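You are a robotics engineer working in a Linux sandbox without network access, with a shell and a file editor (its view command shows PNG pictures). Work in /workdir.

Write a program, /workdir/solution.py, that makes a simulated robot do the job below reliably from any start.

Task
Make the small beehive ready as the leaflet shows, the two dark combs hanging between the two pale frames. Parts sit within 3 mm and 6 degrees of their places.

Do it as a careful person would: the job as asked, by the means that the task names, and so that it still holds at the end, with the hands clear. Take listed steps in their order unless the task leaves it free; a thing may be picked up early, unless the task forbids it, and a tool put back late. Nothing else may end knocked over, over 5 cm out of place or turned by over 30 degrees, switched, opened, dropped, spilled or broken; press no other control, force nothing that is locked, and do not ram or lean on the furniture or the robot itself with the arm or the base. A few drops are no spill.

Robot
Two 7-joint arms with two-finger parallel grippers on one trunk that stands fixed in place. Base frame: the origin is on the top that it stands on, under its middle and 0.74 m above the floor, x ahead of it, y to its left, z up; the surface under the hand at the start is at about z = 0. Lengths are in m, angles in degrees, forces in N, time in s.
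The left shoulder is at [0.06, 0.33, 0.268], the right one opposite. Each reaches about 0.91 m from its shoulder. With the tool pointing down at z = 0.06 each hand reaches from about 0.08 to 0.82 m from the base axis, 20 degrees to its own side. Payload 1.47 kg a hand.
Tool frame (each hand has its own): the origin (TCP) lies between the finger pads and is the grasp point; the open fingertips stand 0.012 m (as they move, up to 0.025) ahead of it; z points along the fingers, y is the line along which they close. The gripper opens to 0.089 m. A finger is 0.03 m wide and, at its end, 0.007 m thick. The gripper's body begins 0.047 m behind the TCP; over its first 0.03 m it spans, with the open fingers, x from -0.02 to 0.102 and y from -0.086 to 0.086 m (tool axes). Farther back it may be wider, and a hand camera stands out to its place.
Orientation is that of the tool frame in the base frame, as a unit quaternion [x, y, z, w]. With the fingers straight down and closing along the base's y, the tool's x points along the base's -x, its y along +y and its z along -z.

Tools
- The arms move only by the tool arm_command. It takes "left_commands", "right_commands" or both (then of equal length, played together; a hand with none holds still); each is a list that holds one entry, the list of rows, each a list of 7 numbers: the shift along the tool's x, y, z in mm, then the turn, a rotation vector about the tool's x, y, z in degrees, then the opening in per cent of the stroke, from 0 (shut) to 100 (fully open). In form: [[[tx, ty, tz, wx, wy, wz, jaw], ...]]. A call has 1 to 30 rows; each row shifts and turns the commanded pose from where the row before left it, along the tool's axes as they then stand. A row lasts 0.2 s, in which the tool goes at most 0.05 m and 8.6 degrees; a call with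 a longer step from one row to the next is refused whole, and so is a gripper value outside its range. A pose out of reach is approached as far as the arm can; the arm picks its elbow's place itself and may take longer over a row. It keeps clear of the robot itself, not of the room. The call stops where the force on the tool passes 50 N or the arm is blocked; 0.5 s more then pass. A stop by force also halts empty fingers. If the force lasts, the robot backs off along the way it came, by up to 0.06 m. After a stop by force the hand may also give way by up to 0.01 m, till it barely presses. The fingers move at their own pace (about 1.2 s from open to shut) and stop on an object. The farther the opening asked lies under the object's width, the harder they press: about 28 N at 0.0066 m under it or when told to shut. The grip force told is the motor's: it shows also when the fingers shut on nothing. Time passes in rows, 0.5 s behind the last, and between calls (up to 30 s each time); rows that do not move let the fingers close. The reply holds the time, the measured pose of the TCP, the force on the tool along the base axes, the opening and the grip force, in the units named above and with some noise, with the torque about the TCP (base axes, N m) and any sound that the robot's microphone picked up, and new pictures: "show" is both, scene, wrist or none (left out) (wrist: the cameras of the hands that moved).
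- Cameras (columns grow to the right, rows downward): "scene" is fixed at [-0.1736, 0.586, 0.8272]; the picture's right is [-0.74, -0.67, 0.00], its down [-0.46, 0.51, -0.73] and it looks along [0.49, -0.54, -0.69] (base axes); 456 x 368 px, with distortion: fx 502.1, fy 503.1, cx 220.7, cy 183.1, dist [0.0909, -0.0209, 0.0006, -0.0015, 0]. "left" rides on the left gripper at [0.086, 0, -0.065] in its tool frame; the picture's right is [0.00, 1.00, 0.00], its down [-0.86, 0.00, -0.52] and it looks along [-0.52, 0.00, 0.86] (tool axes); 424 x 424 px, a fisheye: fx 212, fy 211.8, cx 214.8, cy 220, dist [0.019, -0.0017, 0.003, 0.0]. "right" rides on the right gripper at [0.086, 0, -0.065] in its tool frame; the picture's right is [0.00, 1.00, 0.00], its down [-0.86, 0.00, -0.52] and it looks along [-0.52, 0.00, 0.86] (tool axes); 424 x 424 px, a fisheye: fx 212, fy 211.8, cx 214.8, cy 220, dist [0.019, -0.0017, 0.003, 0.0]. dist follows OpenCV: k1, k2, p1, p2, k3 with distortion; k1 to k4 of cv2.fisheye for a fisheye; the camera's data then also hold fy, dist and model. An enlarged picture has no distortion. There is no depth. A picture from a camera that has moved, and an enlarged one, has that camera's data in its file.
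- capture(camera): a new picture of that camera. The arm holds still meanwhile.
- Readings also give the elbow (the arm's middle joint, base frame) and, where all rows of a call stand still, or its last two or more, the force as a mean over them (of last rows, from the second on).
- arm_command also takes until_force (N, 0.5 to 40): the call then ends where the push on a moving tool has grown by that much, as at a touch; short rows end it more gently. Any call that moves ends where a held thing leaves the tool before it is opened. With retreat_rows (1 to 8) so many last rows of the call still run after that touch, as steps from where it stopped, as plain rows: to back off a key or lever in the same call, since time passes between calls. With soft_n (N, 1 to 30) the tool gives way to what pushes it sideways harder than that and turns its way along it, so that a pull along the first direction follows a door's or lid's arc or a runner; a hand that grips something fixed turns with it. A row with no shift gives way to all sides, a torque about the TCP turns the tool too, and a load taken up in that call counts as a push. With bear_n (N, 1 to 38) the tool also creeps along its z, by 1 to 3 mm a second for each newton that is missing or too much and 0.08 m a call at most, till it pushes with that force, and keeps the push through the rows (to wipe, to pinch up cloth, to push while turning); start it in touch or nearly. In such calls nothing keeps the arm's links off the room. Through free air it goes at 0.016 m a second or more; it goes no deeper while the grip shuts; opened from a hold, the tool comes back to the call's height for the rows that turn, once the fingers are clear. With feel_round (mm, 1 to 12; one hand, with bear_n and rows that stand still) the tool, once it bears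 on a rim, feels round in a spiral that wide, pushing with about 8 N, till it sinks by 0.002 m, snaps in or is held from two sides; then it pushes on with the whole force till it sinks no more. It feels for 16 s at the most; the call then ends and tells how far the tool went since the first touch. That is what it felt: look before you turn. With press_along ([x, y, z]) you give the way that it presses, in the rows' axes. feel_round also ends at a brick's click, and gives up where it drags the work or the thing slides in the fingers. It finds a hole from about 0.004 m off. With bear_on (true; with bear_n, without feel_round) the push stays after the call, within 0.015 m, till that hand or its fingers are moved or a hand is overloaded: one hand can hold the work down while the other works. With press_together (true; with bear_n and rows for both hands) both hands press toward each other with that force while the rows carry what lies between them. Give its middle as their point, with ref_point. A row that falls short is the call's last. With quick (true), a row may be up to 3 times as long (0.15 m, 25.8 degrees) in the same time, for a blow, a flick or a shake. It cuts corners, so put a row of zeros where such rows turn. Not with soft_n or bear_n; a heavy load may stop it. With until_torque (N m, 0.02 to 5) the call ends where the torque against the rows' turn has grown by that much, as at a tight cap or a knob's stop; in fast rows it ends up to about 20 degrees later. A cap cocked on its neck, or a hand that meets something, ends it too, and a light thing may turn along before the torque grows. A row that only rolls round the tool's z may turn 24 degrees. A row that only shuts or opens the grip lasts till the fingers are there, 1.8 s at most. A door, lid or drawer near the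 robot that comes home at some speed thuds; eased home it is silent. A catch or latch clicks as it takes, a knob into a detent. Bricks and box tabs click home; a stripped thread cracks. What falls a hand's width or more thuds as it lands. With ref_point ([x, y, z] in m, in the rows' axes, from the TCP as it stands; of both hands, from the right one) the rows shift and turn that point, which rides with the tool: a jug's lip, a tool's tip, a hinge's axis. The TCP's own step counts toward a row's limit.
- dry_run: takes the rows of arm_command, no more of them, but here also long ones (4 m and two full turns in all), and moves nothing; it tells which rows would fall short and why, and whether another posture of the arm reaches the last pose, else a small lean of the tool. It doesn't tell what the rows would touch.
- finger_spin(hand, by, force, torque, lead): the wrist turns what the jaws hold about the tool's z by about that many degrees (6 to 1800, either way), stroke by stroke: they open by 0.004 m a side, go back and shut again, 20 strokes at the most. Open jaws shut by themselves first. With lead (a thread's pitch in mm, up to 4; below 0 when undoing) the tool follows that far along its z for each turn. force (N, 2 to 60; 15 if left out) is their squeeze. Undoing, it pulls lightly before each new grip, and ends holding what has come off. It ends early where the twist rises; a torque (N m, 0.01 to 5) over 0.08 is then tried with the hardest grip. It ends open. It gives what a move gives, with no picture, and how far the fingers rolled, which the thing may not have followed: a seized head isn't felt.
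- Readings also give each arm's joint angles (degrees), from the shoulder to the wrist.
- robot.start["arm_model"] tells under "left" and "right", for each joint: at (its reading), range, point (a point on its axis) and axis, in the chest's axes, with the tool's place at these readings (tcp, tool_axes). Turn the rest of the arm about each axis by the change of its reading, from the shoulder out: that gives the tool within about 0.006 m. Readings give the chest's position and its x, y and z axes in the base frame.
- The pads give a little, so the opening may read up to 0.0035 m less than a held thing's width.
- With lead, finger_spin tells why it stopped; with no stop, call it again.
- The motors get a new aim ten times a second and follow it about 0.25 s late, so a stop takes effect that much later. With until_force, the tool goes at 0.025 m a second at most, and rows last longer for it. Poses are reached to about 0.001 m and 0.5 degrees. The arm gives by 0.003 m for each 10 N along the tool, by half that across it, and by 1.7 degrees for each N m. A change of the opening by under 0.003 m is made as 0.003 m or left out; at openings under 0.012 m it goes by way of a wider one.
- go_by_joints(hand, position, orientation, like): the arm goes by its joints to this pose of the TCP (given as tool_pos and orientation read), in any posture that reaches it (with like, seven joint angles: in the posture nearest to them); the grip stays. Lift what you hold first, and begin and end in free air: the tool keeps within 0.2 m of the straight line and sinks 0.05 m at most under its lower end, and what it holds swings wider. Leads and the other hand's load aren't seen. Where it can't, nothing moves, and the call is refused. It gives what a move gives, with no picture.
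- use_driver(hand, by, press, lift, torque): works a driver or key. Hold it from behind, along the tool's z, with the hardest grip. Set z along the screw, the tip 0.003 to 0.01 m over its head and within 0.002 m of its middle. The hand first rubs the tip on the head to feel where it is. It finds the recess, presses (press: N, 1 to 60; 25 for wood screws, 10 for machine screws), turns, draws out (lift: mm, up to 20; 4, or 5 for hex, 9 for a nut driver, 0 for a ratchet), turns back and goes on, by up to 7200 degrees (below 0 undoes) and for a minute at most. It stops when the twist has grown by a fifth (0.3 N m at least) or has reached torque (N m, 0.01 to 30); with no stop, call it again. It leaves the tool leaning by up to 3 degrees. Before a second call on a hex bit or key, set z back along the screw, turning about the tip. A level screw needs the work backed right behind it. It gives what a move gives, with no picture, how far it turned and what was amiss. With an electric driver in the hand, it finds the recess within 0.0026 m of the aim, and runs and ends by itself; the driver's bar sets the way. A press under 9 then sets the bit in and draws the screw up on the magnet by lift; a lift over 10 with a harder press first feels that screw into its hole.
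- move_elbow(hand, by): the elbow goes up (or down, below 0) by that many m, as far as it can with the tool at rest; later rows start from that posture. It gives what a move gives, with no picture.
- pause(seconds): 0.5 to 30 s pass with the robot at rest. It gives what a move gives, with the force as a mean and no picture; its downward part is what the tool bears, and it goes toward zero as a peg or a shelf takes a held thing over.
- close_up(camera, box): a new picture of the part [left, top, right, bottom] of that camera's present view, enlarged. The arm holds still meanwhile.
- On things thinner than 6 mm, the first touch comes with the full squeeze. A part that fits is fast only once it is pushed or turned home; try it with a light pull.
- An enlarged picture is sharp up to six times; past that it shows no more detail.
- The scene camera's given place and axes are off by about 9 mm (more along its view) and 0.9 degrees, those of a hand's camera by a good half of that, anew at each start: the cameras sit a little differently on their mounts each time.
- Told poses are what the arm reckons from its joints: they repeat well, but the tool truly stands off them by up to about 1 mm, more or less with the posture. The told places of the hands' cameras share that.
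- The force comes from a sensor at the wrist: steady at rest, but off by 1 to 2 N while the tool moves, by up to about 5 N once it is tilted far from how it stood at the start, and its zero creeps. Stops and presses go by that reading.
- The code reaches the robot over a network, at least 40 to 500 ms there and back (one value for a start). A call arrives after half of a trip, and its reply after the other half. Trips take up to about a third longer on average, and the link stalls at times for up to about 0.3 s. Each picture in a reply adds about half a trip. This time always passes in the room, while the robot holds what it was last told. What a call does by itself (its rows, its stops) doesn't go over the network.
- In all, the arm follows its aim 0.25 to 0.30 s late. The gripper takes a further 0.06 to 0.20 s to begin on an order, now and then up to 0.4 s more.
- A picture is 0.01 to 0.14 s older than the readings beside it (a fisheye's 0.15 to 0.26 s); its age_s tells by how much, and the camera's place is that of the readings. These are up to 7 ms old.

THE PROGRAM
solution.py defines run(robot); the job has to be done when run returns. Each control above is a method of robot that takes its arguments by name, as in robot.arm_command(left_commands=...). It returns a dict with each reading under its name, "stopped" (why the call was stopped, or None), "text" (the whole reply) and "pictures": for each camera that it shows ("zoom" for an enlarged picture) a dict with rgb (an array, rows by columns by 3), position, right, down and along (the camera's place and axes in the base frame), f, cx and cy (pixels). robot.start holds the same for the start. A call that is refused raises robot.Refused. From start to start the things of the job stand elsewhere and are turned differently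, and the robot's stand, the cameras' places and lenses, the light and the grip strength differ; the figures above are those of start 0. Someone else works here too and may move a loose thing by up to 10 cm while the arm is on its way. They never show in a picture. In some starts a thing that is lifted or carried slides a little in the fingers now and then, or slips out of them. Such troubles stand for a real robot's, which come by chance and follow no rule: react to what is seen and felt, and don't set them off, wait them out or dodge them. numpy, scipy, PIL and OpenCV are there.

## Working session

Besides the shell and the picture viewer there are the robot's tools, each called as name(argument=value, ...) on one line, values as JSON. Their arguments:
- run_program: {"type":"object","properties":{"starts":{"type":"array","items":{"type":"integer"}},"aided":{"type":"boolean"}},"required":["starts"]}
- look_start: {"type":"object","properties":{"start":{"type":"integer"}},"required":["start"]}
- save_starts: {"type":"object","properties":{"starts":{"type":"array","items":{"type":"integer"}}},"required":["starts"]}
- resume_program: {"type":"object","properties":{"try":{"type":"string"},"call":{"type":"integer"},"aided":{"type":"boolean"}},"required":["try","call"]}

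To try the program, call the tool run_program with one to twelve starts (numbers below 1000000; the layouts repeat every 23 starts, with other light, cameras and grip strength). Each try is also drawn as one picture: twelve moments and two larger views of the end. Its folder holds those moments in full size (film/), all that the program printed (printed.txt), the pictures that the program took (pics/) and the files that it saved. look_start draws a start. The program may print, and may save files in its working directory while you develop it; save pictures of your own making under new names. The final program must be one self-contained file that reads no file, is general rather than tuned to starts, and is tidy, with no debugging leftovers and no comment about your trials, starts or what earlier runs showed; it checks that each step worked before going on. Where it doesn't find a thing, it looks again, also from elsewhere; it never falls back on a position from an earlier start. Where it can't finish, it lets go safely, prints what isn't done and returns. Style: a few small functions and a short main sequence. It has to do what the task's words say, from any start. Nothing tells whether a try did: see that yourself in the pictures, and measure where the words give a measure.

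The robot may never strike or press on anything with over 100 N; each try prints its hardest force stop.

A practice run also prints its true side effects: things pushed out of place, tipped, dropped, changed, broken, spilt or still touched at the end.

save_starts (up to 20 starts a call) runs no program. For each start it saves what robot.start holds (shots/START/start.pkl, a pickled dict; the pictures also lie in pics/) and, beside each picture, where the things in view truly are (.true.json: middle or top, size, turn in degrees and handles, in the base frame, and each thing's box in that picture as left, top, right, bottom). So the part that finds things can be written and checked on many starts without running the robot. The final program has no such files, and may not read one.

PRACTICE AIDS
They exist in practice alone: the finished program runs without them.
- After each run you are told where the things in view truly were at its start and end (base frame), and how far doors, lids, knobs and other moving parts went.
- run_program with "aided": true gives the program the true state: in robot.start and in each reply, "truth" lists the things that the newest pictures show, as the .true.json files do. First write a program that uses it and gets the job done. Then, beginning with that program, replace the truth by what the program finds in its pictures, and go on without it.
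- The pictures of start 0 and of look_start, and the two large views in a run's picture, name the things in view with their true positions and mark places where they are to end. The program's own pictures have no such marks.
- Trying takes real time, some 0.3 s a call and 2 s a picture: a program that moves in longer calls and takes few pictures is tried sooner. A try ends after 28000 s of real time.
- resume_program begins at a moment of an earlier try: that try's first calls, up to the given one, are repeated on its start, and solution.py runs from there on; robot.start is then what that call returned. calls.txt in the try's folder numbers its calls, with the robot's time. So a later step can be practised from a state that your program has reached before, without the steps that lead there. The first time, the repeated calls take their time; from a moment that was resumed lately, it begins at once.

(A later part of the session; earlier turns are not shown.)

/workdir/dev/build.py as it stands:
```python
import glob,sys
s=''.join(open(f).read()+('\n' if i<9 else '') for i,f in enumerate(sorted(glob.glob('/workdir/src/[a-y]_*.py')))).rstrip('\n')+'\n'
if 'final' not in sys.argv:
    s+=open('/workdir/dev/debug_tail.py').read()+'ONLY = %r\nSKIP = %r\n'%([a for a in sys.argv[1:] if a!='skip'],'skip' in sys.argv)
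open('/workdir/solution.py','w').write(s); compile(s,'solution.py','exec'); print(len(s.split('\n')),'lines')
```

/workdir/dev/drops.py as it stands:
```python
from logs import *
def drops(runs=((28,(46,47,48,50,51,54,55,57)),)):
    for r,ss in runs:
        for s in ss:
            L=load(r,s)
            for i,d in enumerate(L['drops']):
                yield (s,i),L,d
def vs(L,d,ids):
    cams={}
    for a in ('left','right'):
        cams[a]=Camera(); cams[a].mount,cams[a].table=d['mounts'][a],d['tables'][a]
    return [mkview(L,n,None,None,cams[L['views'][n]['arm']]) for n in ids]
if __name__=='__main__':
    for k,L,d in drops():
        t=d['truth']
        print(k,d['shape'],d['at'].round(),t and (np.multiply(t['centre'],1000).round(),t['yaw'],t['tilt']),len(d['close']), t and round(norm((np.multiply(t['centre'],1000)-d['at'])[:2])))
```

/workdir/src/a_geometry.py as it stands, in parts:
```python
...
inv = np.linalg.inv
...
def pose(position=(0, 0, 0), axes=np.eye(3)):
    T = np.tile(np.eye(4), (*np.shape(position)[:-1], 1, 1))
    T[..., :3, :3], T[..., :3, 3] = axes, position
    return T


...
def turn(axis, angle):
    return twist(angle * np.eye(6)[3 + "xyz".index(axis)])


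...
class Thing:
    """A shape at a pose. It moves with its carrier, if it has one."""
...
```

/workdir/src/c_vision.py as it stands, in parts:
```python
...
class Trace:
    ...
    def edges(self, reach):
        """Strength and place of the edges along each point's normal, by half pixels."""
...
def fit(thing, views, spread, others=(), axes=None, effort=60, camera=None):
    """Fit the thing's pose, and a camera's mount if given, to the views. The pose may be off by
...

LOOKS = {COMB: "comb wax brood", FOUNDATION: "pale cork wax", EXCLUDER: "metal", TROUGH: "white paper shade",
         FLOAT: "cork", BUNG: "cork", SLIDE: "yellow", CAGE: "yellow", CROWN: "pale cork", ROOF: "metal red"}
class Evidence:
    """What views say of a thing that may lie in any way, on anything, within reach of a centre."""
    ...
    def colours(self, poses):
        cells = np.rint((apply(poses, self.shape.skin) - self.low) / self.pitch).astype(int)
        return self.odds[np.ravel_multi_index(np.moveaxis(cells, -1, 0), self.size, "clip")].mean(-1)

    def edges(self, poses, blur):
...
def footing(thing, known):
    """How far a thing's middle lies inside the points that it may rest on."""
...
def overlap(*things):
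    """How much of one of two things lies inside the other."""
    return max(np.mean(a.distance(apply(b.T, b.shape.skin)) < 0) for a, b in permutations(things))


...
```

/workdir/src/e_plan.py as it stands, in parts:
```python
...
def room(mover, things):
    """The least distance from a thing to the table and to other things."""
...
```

```bash
cd /workdir/dev; cat > t_false.py <<'E'
from drops import *
import time
def others(d): return [Thing(n,globals()[s],T) for n,s,T in d['others'] if s]
def cands(shape, views, known, centre, reach):
    evidence, thing, middle = Evidence(shape, views, known, centre, reach), Thing("", shape), pose(shape.middle)
    out=[]
    for T, flip in product(evidence.best(), (np.eye(4), *[turn(axis, 180) for axis in "xyz"])):
        thing.T = T @ middle @ flip @ inv(middle)
        share = fit(thing, views, np.repeat((2, 150 / shape.radius), 3), known, effort=40)
        f=[share, evidence.colours(thing.T[None])[0], evidence.edges(thing.T[None], 1.5)[0], min(0, room(thing, known) + 2), min(0, footing(thing, known)), max(overlap(thing,o) for o in known)]
        out.append((np.array(f),thing.T))
    return out
W=np.array([4,1,2.7,.1,.06,0])
def best(c):
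    c=[x for x in c if x[0][5]<.3 and np.isfinite(x[0]).all()]
    return max(c,key=lambda x:x[0]@W) if c else (np.zeros(6),np.eye(4))
if __name__=='__main__':
  rng=np.random.default_rng(1); res=[]
  S=['COMB','FOUNDATION','EXCLUDER','TROUGH','FLOAT','BUNG','SLIDE','CAGE','CROWN','ROOF']
  for n,(k,L,d) in enumerate(drops()):
    t=d['truth']
    if not t or len(d['close'])<2: continue
    c=np.multiply(t['centre'],1000); V=vs(L,d,d['close']); sh=globals()[d['shape']]; O=others(d)
    C=cands(sh,V,O,c+[10,-8,5],sh.radius+40); f,T=best(C); res.append((k,d['shape'],True,C,c,t['tilt']))
    print('true ',*k,d['shape'],f.round(2),'%.2f'%(f@W),flush=True)
    th=Thing('x',sh,T)
    for s in rng.choice([s for s in S if s!=d['shape']],2,replace=False):
        C=cands(globals()[s],V,O+[th],c+[10,-8,5],globals()[s].radius+40); f,_=best(C); res.append((k,s,False,C,c,0))
        print('false',*k,s,f.round(2),'%.2f'%(f@W),flush=True)
    pickle.dump(res,open('/tmp/false.pkl','wb'))
E
(nice ./py t_false.py > /tmp/false.txt 2>&1 &) ; python3 build.py
```

```text
1785 lines
```

run_program(starts=[100,101,102,103,104,105,106,107,108,109,110,111], aided=true)

```text
start 100: the program ran to its end; ended at 847 s after 543 calls; force stops 0; side effects: none; picture: runs/033_start100/film.png
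truly, at the start (base frame, m): hive box middle [0.278, -0.025, 0.06], turned 4.0 degrees; foundation frame middle [0.29, 0.199, 0.062], turned -103.0 degrees; comb frame middle [0.308, 0.277, 0.062], turned -103.0 degrees; comb frame middle [0.282, 0.16, 0.062], turned -103.0 degrees; foundation frame middle [0.299, 0.238, 0.062], turned -103.0 degrees; queen excluder middle [0.319, 0.323, 0.061], turned -103.0 degrees; entrance slide middle [0.329, 0.485, 0.005], turned -140.0 degrees; feeder trough middle [0.224, 0.48, 0.049], turned -54.0 degrees; cork float middle [0.473, -0.006, 0.045], turned -124.0 degrees; cork float middle [0.465, 0.204, 0.045], turned -60.0 degrees; crown board middle [0.287, -0.286, 0.012], turned -89.0 degrees; queen cage middle [0.108, -0.446, 0.027], turned 50.0 degrees; feed bung middle [0.117, -0.216, 0.01], turned -89.0 degrees; hive roof middle [0.468, -0.302, 0.029], turned -90.0 degrees; frame holder middle [0.304, 0.257, 0.051], turned -103.0 degrees; leaflet middle [0.643, 0.099, 0.133], turned -89.0 degrees
truly, at the end (base frame, m): hive box middle [0.277, -0.027, 0.06], turned 5.0 degrees; foundation frame middle [0.191, -0.018, 0.066], turned 5.0 degrees; comb frame middle [0.263, -0.013, 0.066], turned -175.0 degrees; comb frame middle [0.226, -0.016, 0.066], turned -175.0 degrees; foundation frame middle [0.299, -0.009, 0.066], turned 5.0 degrees; queen excluder middle [0.323, -0.008, 0.061], turned -175.0 degrees; entrance slide middle [0.242, -0.093, 0.042], turned 4.0 degrees; feeder trough middle [0.355, -0.006, 0.061], turned -176.0 degrees; cork float middle [0.353, 0.018, 0.061], turned -86.0 degrees; cork float middle [0.357, -0.031, 0.061], turned 4.0 degrees; crown board middle [0.274, -0.012, 0.124], turned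 5.0 degrees; feed bung middle [0.355, -0.004, 0.123], turned -69.0 degrees; hive roof middle [0.277, -0.012, 0.135], turned -175.0 degrees

start 101: the program ran to its end; ended at 1133 s after 638 calls; force stops 0; side effects: none; picture: runs/033_start101/film.png
truly, at the start (base frame, m): hive box middle [0.262, -0.207, 0.06], turned 90.0 degrees; foundation frame middle [0.146, 0.012, 0.062], turned -97.0 degrees; comb frame middle [0.155, 0.091, 0.062], turned -97.0 degrees; comb frame middle [0.142, -0.028, 0.062], turned -97.0 degrees; foundation frame middle [0.151, 0.052, 0.062], turned -97.0 degrees; queen excluder middle [0.161, 0.139, 0.061], turned -97.0 degrees; entrance slide middle [0.51, 0.05, 0.005], turned 37.0 degrees; feeder trough middle [0.396, 0.025, 0.049], turned 21.0 degrees; cork float middle [0.473, -0.155, 0.045], turned -108.0 degrees; cork float middle [0.268, 0.267, 0.045], turned 87.0 degrees; crown board middle [0.194, -0.466, 0.012], turned -91.0 degrees; queen cage middle [0.124, -0.615, 0.027], turned -68.0 degrees; feed bung middle [0.412, -0.696, 0.01], turned 55.0 degrees; hive roof middle [0.498, -0.488, 0.029], turned -89.0 degrees; cage holder middle [0.282, -0.645, 0.025], turned -90.0 degrees; honey crock middle [0.68, -0.65, 0.05], turned -90.0 degrees
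truly, at the end (base frame, m): hive box middle [0.262, -0.207, 0.06], turned 90.0 degrees; foundation frame middle [0.247, -0.291, 0.066], turned -90.0 degrees; comb frame middle [0.248, -0.256, 0.066], turned 90.0 degrees; comb frame middle [0.247, -0.22, 0.066], turned -90.0 degrees; foundation frame middle [0.247, -0.183, 0.066], turned 90.0 degrees; queen excluder middle [0.247, -0.159, 0.061], turned 90.0 degrees; entrance slide middle [0.325, -0.247, 0.042], turned 89.0 degrees; feeder trough middle [0.249, -0.124, 0.061], turned 90.0 degrees; cork float middle [0.225, -0.123, 0.061], turned -180.0 degrees; cork float middle [0.276, -0.123, 0.061], turned -1.0 degrees; crown board middle [0.248, -0.207, 0.124], turned 90.0 degrees; queen cage middle [0.248, -0.239, 0.106], turned 26.0 degrees; hive roof middle [0.247, -0.206, 0.135], turned -91.0 degrees; cage holder middle [0.282, -0.645, 0.025], turned -90.0 degrees
crown board: the fingers met something

start 102: the program ran to its end; ended at 949 s after 618 calls; force stops 0; side effects: none; picture: runs/033_start102/film.png
truly, at the start (base frame, m): hive box middle [0.345, -0.215, 0.06], turned -170.0 degrees; foundation frame middle [0.213, 0.004, 0.062], turned -74.0 degrees; comb frame middle [0.191, 0.081, 0.062], turned -74.0 degrees; comb frame middle [0.224, -0.035, 0.062], turned -74.0 degrees; foundation frame middle [0.202, 0.042, 0.062], turned -74.0 degrees; queen excluder middle [0.178, 0.127, 0.061], turned -74.0 degrees; entrance slide middle [0.464, 0.229, 0.005], turned -141.0 degrees; feeder trough middle [0.46, 0.022, 0.049], turned -176.0 degrees; cork float middle [0.475, -0.071, 0.045], turned 99.0 degrees; cork float middle [0.175, 0.281, 0.045], turned 47.0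 degrees; crown board middle [0.275, -0.49, 0.012], turned -90.0 degrees; queen cage middle [0.242, -0.67, 0.027], turned -75.0 degrees; feed bung middle [0.11, -0.518, 0.01], turned 7.0 degrees; hive roof middle [0.447, -0.528, 0.029], turned -86.0 degrees; cage holder middle [0.282, -0.645, 0.025], turned -90.0 degrees; frame holder middle [0.197, 0.061, 0.051], turned -74.0 degrees
truly, at the end (base frame, m): hive box middle [0.345, -0.215, 0.06], turned -170.0 degrees; entrance slide middle [0.373, -0.146, 0.042], turned -171.0 degrees; feeder trough middle [0.267, -0.243, 0.061], turned -170.0 degrees; cork float middle [0.27, -0.269, 0.061], turned -170.0 degrees; crown board middle [0.348, -0.23, 0.124], turned -170.0 degrees; queen cage middle [0.379, -0.225, 0.106], turned -35.0 degrees; feed bung middle [0.268, -0.243, 0.123], turned 104.0 degrees; hive roof middle [0.347, -0.23, 0.135], turned 10.0 degrees; cage holder middle [0.282, -0.645, 0.025], turned -90.0 degrees
feed bung: it is not where it was

start 103: the program ran to its end; ended at 1010 s after 601 calls; force stops 0; side effects: none; picture: runs/033_start103/film.png
truly, at the start (base frame, m): hive box middle [0.328, 0.115, 0.06], turned -13.0 degrees; foundation frame middle [0.268, 0.317, 0.062], turned -77.0 degrees; comb frame middle [0.25, 0.395, 0.062], turned -77.0 degrees; comb frame middle [0.276, 0.278, 0.062], turned -77.0 degrees; foundation frame middle [0.259, 0.356, 0.062], turned -77.0 degrees; queen excluder middle [0.24, 0.442, 0.061], turned -77.0 degrees; entrance slide middle [0.371, 0.559, 0.005], turned -12.0 degrees; feeder trough middle [0.41, 0.471, 0.049], turned 93.0 degrees; cork float middle [0.463, 0.355, 0.045], turned -109.0 degrees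; cork float middle [0.471, 0.285, 0.045], turned 59.0 degrees; crown board middle [0.281, -0.172, 0.012], turned -90.0 degrees; queen cage middle [0.359, -0.406, 0.027], turned 88.0 degrees; feed bung middle [0.126, -0.064, 0.01], turned 168.0 degrees; hive roof middle [0.518, -0.157, 0.029], turned -168.0 degrees; frame holder middle [0.255, 0.376, 0.051], turned -77.0 degrees; leaflet middle [0.651, 0.187, 0.133], turned -88.0 degrees
truly, at the end (base frame, m): hive box middle [0.326, 0.114, 0.06], turned -12.0 degrees; foundation frame middle [0.246, 0.147, 0.066], turned 168.0 degrees; comb frame middle [0.317, 0.131, 0.066], turned -12.0 degrees; comb frame middle [0.281, 0.139, 0.066], turned -12.0 degrees; foundation frame middle [0.352, 0.124, 0.066], turned -12.0 degrees; feeder trough middle [0.408, 0.112, 0.061], turned 167.0 degrees; cork float middle [0.404, 0.087, 0.061], turned -103.0 degrees; crown board middle [0.329, 0.129, 0.124], turned -12.0 degrees; hive roof middle [0.329, 0.128, 0.135], turned 168.0 degrees; cherry jar middle [0.265, -1.04, 0.041], turned -10.0 degrees
crown board: it is not where it was

start 104: the program ran to its end; ended at 874 s after 542 calls; force stops 0; side effects: none; picture: runs/033_start104/film.png
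truly, at the start (base frame, m): hive box middle [0.246, 0.094, 0.06], turned -28.0 degrees; foundation frame middle [0.335, 0.336, 0.062], turned -87.0 degrees; comb frame middle [0.331, 0.416, 0.062], turned -87.0 degrees; comb frame middle [0.337, 0.296, 0.062], turned -87.0 degrees; foundation frame middle [0.333, 0.376, 0.062], turned -87.0 degrees; queen excluder middle [0.329, 0.464, 0.061], turned -87.0 degrees; entrance slide middle [0.305, 0.586, 0.005], turned -132.0 degrees; feeder trough middle [0.467, 0.09, 0.049], turned 143.0 degrees; cork float middle [0.167, 0.438, 0.045], turned -81.0 degrees; cork float middle [0.475, 0.488, 0.045], turned 148.0 degrees; crown board middle [0.275, -0.19, 0.012], turned -90.0 degrees; queen cage middle [0.116, -0.216, 0.027], turned 128.0 degrees; feed bung middle [0.27, -0.41, 0.01], turned -114.0 degrees; hive roof middle [0.457, -0.209, 0.029], turned -100.0 degrees; frame holder middle [0.332, 0.396, 0.051], turned -87.0 degrees; leaflet middle [0.649, 0.236, 0.133], turned -89.0 degrees
truly, at the end (base frame, m): hive box middle [0.246, 0.094, 0.06], turned -28.0 degrees; comb frame middle [0.241, 0.112, 0.066], turned -27.0 degrees; comb frame middle [0.21, 0.13, 0.066], turned -28.0 degrees; foundation frame middle [0.273, 0.097, 0.066], turned -28.0 degrees; entrance slide middle [0.182, 0.056, 0.042], turned -28.0 degrees; feeder trough middle [0.325, 0.068, 0.061], turned 152.0 degrees; crown board middle [0.253, 0.107, 0.124], turned -28.0 degrees; queen cage middle [0.226, 0.122, 0.106], turned 133.0 degrees; hive roof middle [0.254, 0.106, 0.135], turned 152.0 degrees; cherry jar middle [0.265, -1.04, 0.041], turned -10.0 degrees

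start 105: the program ran to its end; ended at 841 s after 550 calls; force stops 0; side effects: none; picture: runs/033_start105/film.png
truly, at the start (base frame, m): hive box middle [0.248, 0.117, 0.06], turned 25.0 degrees; foundation frame middle [0.274, 0.362, 0.062], turned -73.0 degrees; comb frame middle [0.25, 0.439, 0.062], turned -73.0 degrees; comb frame middle [0.285, 0.324, 0.062], turned -73.0 degrees; foundation frame middle [0.262, 0.401, 0.062], turned -73.0 degrees; queen excluder middle [0.236, 0.485, 0.061], turned -73.0 degrees; entrance slide middle [0.53, 0.446, 0.005], turned 165.0 degrees; feeder trough middle [0.461, 0.342, 0.049], turned -14.0 degrees; cork float middle [0.437, 0.625, 0.045], turned 128.0 degrees; cork float middle [0.566, 0.536, 0.045], turned -16.0 degrees; crown board middle [0.285, -0.186, 0.012], turned -83.0 degrees; queen cage middle [0.154, -0.081, 0.027], turned -46.0 degrees; feed bung middle [0.166, -0.192, 0.01], turned 112.0 degrees; hive roof middle [0.466, -0.198, 0.029], turned -86.0 degrees; frame holder middle [0.256, 0.42, 0.051], turned -73.0 degrees; leaflet middle [0.672, 0.176, 0.133], turned -89.0 degrees
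truly, at the end (base frame, m): hive box middle [0.248, 0.117, 0.06], turned 25.0 degrees; foundation frame middle [0.164, 0.095, 0.066], turned -155.0 degrees; comb frame middle [0.231, 0.125, 0.066], turned -155.0 degrees; comb frame middle [0.197, 0.11, 0.066], turned -155.0 degrees; foundation frame middle [0.262, 0.141, 0.066], turned -155.0 degrees; feeder trough middle [0.315, 0.164, 0.061], turned -155.0 degrees; crown board middle [0.242, 0.131, 0.124], turned 25.0 degrees; feed bung middle [0.316, 0.164, 0.123], turned -48.0 degrees; hive roof middle [0.24, 0.13, 0.135], turned -155.0 degrees; cherry jar middle [0.265, -1.04, 0.041], turned -10.0 degrees

start 106: the program ran to its end; ended at 1453 s after 859 calls; force stops 0; side effects: none; picture: runs/033_start106/film.png
truly, at the start (base frame, m): hive box middle [0.298, 0.058, 0.06], turned -176.0 degrees; foundation frame middle [0.263, 0.336, 0.062], turned -114.0 degrees; comb frame middle [0.296, 0.409, 0.062], turned -114.0 degrees; comb frame middle [0.247, 0.299, 0.062], turned -114.0 degrees; foundation frame middle [0.28, 0.372, 0.062], turned -114.0 degrees; queen excluder middle [0.316, 0.452, 0.061], turned -114.0 degrees; entrance slide middle [0.474, 0.471, 0.005], turned -54.0 degrees; feeder trough middle [0.47, 0.314, 0.049], turned 129.0 degrees; cork float middle [0.492, 0.412, 0.045], turned 9.0 degrees; cork float middle [0.328, 0.618, 0.045], turned 97.0 degrees; crown board middle [0.17, -0.15, 0.012], turned -4.0 degrees; queen cage middle [0.479, -0.398, 0.027], turned 30.0 degrees; feed bung middle [0.292, -0.257, 0.018], turned -17.0 degrees; hive roof middle [0.498, -0.194, 0.029], turned -89.0 degrees; frame holder middle [0.288, 0.39, 0.051],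 turned -114.0 degrees; leaflet middle [0.655, 0.192, 0.133], turned -93.0 degrees
truly, at the end (base frame, m): hive box middle [0.298, 0.058, 0.06], turned -176.0 degrees; foundation frame middle [0.384, 0.048, 0.066], turned -176.0 degrees; comb frame middle [0.312, 0.044, 0.066], turned -177.0 degrees; comb frame middle [0.348, 0.046, 0.066], turned -176.0 degrees; foundation frame middle [0.275, 0.041, 0.066], turned -176.0 degrees; queen excluder middle [0.252, 0.04, 0.061], turned -176.0 degrees; entrance slide middle [0.335, 0.124, 0.042], turned -176.0 degrees; feeder trough middle [0.217, 0.038, 0.061], turned -176.0 degrees; cork float middle [0.219, 0.013, 0.061], turned 3.0 degrees; cork float middle [0.216, 0.063, 0.061], turned -177.0 degrees; crown board middle [0.17, -0.15, 0.012], turned -4.0 degrees; queen cage middle [0.479, -0.398, 0.027], turned 30.0 degrees; feed bung middle [0.292, -0.257, 0.018], turned -17.0 degrees; hive roof middle [0.498, -0.194, 0.029], turned -89.0 degrees; cherry jar middle [0.265, -1.04, 0.041], turned -10.0 degrees
entrance slide: the fingers met something
entrance slide: no arm can reach it
entrance slide: it does not sit right
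crown board: it is not to be seen
crown board: it is not to be seen
crown board: it is not to be seen
crown board: it is not to be seen
crown board: it is not to be seen
crown board: it is not to be seen
crown board: it is not to be seen
crown board: it is not to be seen
Stopped: it is not to be seen. Not done: crown board, feed bung, queen cage, roof

start 107: the program ran to its end; ended at 1154 s after 698 calls; force stops 0; side effects: none; picture: runs/033_start107/film.png
truly, at the start (base frame, m): hive box middle [0.261, -0.145, 0.06], turned -10.0 degrees; foundation frame middle [0.258, 0.06, 0.062], turned -85.0 degrees; comb frame middle [0.251, 0.14, 0.062], turned -85.0 degrees; comb frame middle [0.261, 0.021, 0.062], turned -85.0 degrees; foundation frame middle [0.255, 0.1, 0.062], turned -85.0 degrees; queen excluder middle [0.247, 0.188, 0.061], turned -85.0 degrees; entrance slide middle [0.217, 0.322, 0.005], turned -85.0 degrees; feeder trough middle [0.393, 0.041, 0.049], turned -171.0 degrees; cork float middle [0.067, 0.124, 0.045], turned 75.0 degrees; cork float middle [0.392, 0.261, 0.045], turned -87.0 degrees; crown board middle [0.218, -0.439, 0.012], turned -88.0 degrees; queen cage middle [0.244, -0.65, 0.027], turned 4.0 degrees; feed bung middle [0.017, -0.526, 0.01], turned -41.0 degrees; hive roof middle [0.422, -0.513, 0.029], turned 77.0 degrees; frame holder middle [0.253, 0.12, 0.051], turned -85.0 degrees; leaflet middle [0.586, -0.06, 0.133], turned -79.0 degrees
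truly, at the end (base frame, m): hive box middle [0.261, -0.145, 0.06], turned -10.0 degrees; foundation frame middle [0.18, -0.115, 0.066], turned -11.0 degrees; comb frame middle [0.216, -0.121, 0.066], turned -10.0 degrees; comb frame middle [0.251, -0.128, 0.066], turned 170.0 degrees; foundation frame middle [0.286, -0.135, 0.066], turned 170.0 degrees; queen excluder middle [0.31, -0.138, 0.061], turned -10.0 degrees; entrance slide middle [0.21, -0.2, 0.042], turned -11.0 degrees; feeder trough middle [0.344, -0.145, 0.061], turned 170.0 degrees; cork float middle [0.338, -0.171, 0.061], turned -10.0 degrees; cork float middle [0.349, -0.121, 0.061], turned -100.0 degrees; crown board middle [0.264, -0.13, 0.124], turned -10.0 degrees; queen cage middle [0.234, -0.124, 0.106], turned -145.0 degrees; hive roof middle [0.262, -0.131, 0.135], turned -10.0 degrees; cage holder middle [0.232, -0.595, 0.025], turned -90.0 degrees
feeder trough: it slipped out of the fingers
comb: it slipped out of the fingers
crown board: it slid in the fingers

start 108: the program ran to its end; ended at 861 s after 555 calls; force stops 0; side effects: none; picture: runs/033_start108/film.png
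truly, at the start (base frame, m): hive box middle [0.321, -0.018, 0.06], turned -1.0 degrees; foundation frame middle [0.243, 0.16, 0.062], turned -82.0 degrees; comb frame middle [0.231, 0.239, 0.062], turned -82.0 degrees; comb frame middle [0.249, 0.12, 0.062], turned -82.0 degrees; foundation frame middle [0.237, 0.199, 0.062], turned -82.0 degrees; queen excluder middle [0.224, 0.286, 0.061], turned -82.0 degrees; entrance slide middle [0.459, 0.131, 0.005], turned 41.0 degrees; feeder trough middle [0.326, 0.457, 0.049], turned 46.0 degrees; cork float middle [0.439, 0.254, 0.045], turned -157.0 degrees; cork float middle [0.355, 0.368, 0.045], turned -90.0 degrees; crown board middle [0.263, -0.266, 0.012], turned -87.0 degrees; queen cage middle [0.177, -0.527, 0.027], turned 155.0 degrees; feed bung middle [0.178, -0.443, 0.01], turned 110.0 degrees; hive roof middle [0.538, -0.327, 0.029], turned -168.0 degrees; frame holder middle [0.234, 0.219, 0.051], turned -82.0 degrees; leaflet middle [0.615, 0.058, 0.133], turned -89.0 degrees
truly, at the end (base frame, m): hive box middle [0.321, -0.018, 0.06], turned -1.0 degrees; comb frame middle [0.272, -0.003, 0.066], turned -1.0 degrees; entrance slide middle [0.281, -0.081, 0.042], turned -1.0 degrees; feeder trough middle [0.403, -0.004, 0.061], turned -1.0 degrees; crown board middle [0.322, -0.002, 0.124], turned -1.0 degrees; hive roof middle [0.321, -0.004, 0.135], turned 179.0 degrees

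start 109: the program ran to its end; ended at 972 s after 558 calls; force stops 0; side effects: none; picture: runs/033_start109/film.png
truly, at the start (base frame, m): hive box middle [0.226, -0.253, 0.06], turned -90.0 degrees; foundation frame middle [0.171, -0.035, 0.062], turned -74.0 degrees; comb frame middle [0.149, 0.042, 0.062], turned -74.0 degrees; comb frame middle [0.182, -0.073, 0.062], turned -74.0 degrees; foundation frame middle [0.16, 0.003, 0.062], turned -74.0 degrees; queen excluder middle [0.135, 0.088, 0.061], turned -74.0 degrees; entrance slide middle [0.137, 0.183, 0.005], turned -138.0 degrees; feeder trough middle [0.445, -0.258, 0.049], turned 126.0 degrees; cork float middle [0.41, -0.085, 0.045], turned -148.0 degrees; cork float middle [0.319, 0.093, 0.045], turned 50.0 degrees; crown board middle [0.173, -0.48, 0.012], turned -172.0 degrees; queen cage middle [0.155, -0.616, 0.027], turned -17.0 degrees; feed bung middle [0.264, -0.767, 0.01], turned -128.0 degrees; hive roof middle [0.42, -0.596, 0.029], turned 84.0 degrees; cage holder middle [0.232, -0.695, 0.025], turned -90.0 degrees; leaflet middle [0.621, -0.192, 0.133], turned -92.0 degrees
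truly, at the end (base frame, m): hive box middle [0.225, -0.252, 0.06], turned -90.0 degrees; foundation frame middle [0.238, -0.168, 0.066], turned -90.0 degrees; comb frame middle [0.24, -0.204, 0.066], turned -90.0 degrees; comb frame middle [0.241, -0.24, 0.066], turned 90.0 degrees; foundation frame middle [0.239, -0.275, 0.066], turned -90.0 degrees; queen excluder middle [0.239, -0.3, 0.061], turned -89.0 degrees; entrance slide middle [0.161, -0.213, 0.042], turned -90.0 degrees; feeder trough middle [0.24, -0.333, 0.061], turned 91.0 degrees; cork float middle [0.267, -0.332, 0.061], turned -89.0 degrees; cork float middle [0.216, -0.333, 0.061], turned 91.0 degrees; crown board middle [0.239, -0.253, 0.124], turned -90.0 degrees; queen cage middle [0.238, -0.223, 0.106], turned 77.0 degrees; feed bung middle [0.24, -0.335, 0.123], turned -67.0 degrees; hive roof middle [0.24, -0.252, 0.135], turned 90.0 degrees; cage holder middle [0.232, -0.695, 0.025], turned -90.0 degrees

start 110: the program ran to its end; ended at 2465 s after 1143 calls; force stops 0; side effects: none; picture: runs/033_start110/film.png
truly, at the start (base frame, m): hive box middle [0.337, -0.234, 0.06], turned -9.0 degrees; foundation frame middle [0.257, -0.036, 0.062], turned -93.0 degrees; comb frame middle [0.261, 0.044, 0.062], turned -93.0 degrees; comb frame middle [0.255, -0.076, 0.062], turned -93.0 degrees; foundation frame middle [0.259, 0.004, 0.062], turned -93.0 degrees; queen excluder middle [0.264, 0.092, 0.061], turned -93.0 degrees; entrance slide middle [0.271, 0.207, 0.005], turned -64.0 degrees; feeder trough middle [0.414, 0.037, 0.049], turned 18.0 degrees; cork float middle [0.091, -0.156, 0.045], turned 56.0 degrees; cork float middle [0.084, -0.041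, 0.045], turned -86.0 degrees; crown board middle [0.079, -0.492, 0.012], turned -4.0 degrees; queen cage middle [0.168, -0.376, 0.027], turned -99.0 degrees; feed bung middle [0.273, -0.752, 0.01], turned 143.0 degrees; hive roof middle [0.405, -0.607, 0.029], turned 89.0 degrees; cage holder middle [0.232, -0.695, 0.025], turned -90.0 degrees; leaflet middle [0.601, -0.208, 0.133], turned -88.0 degrees
truly, at the end (base frame, m): hive box middle [0.337, -0.232, 0.06], turned -9.0 degrees; entrance slide middle [0.287, -0.289, 0.042], turned -9.0 degrees; crown board middle [0.338, -0.219, 0.124], turned -9.0 degrees; queen cage middle [0.306, -0.215, 0.106], turned 36.0 degrees; feed bung middle [0.419, -0.232, 0.123], turned -145.0 degrees; hive roof middle [0.405, -0.607, 0.029], turned 89.0 degrees; cage holder middle [0.232, -0.695, 0.025], turned -90.0 degrees
feeder trough: it slipped out of the fingers
feeder trough: it slid in the fingers
float: the right arm has no free way
float: the right arm has no free way
float: the right arm has no free way
crown board: it is not where it was
queen cage: it does not sit right
queen cage: no arm can reach it
queen cage: no arm can reach it
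queen cage: no arm can reach it
queen cage: no arm can reach it
queen cage: no arm can reach it
queen cage: no arm can reach it
queen cage: no arm can reach it
Stopped: no arm can reach it. Not done: queen cage, roof

start 111: the program ran to its end; ended at 841 s after 555 calls; force stops 0; side effects: none; picture: runs/033_start111/film.png
truly, at the start (base frame, m): hive box middle [0.326, -0.096, 0.06], turned 165.0 degrees; foundation frame middle [0.265, 0.101, 0.062], turned -91.0 degrees; comb frame middle [0.266, 0.181, 0.062], turned -91.0 degrees; comb frame middle [0.264, 0.061, 0.062], turned -91.0 degrees; foundation frame middle [0.265, 0.141, 0.062], turned -91.0 degrees; queen excluder middle [0.267, 0.229, 0.061], turned -91.0 degrees; entrance slide middle [0.421, 0.353, 0.005], turned 104.0 degrees; feeder trough middle [0.467, 0.098, 0.049], turned 114.0 degrees; cork float middle [0.075, 0.087, 0.045], turned 80.0 degrees; cork float middle [0.293, 0.428, 0.045], turned 141.0 degrees; crown board middle [0.22, -0.36, 0.012], turned 91.0 degrees; queen cage middle [0.379, -0.594, 0.027], turned -91.0 degrees; feed bung middle [0.344, -0.443, 0.01], turned -164.0 degrees; hive roof middle [0.507, -0.409, 0.029], turned -77.0 degrees; frame holder middle [0.266, 0.161, 0.051], turned -91.0 degrees; leaflet middle [0.664, 0.04, 0.133], turned -82.0 degrees
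truly, at the end (base frame, m): hive box middle [0.326, -0.096, 0.06], turned 165.0 degrees; foundation frame middle [0.3, -0.104, 0.066], turned 165.0 degrees; comb frame middle [0.335, -0.113, 0.066], turned 165.0 degrees; foundation frame middle [0.404, -0.131, 0.066], turned 165.0 degrees; queen excluder middle [0.277, -0.098, 0.061], turned -15.0 degrees; entrance slide middle [0.381, -0.044, 0.042], turned 166.0 degrees; feeder trough middle [0.244, -0.088, 0.061], turned 165.0 degrees; cork float middle [0.237, -0.112, 0.061], turned -16.0 degrees; cork float middle [0.252, -0.064, 0.061], turned -105.0 degrees; crown board middle [0.323, -0.111, 0.124], turned 165.0 degrees; hive roof middle [0.323, -0.11, 0.135], turned -15.0 degrees
```

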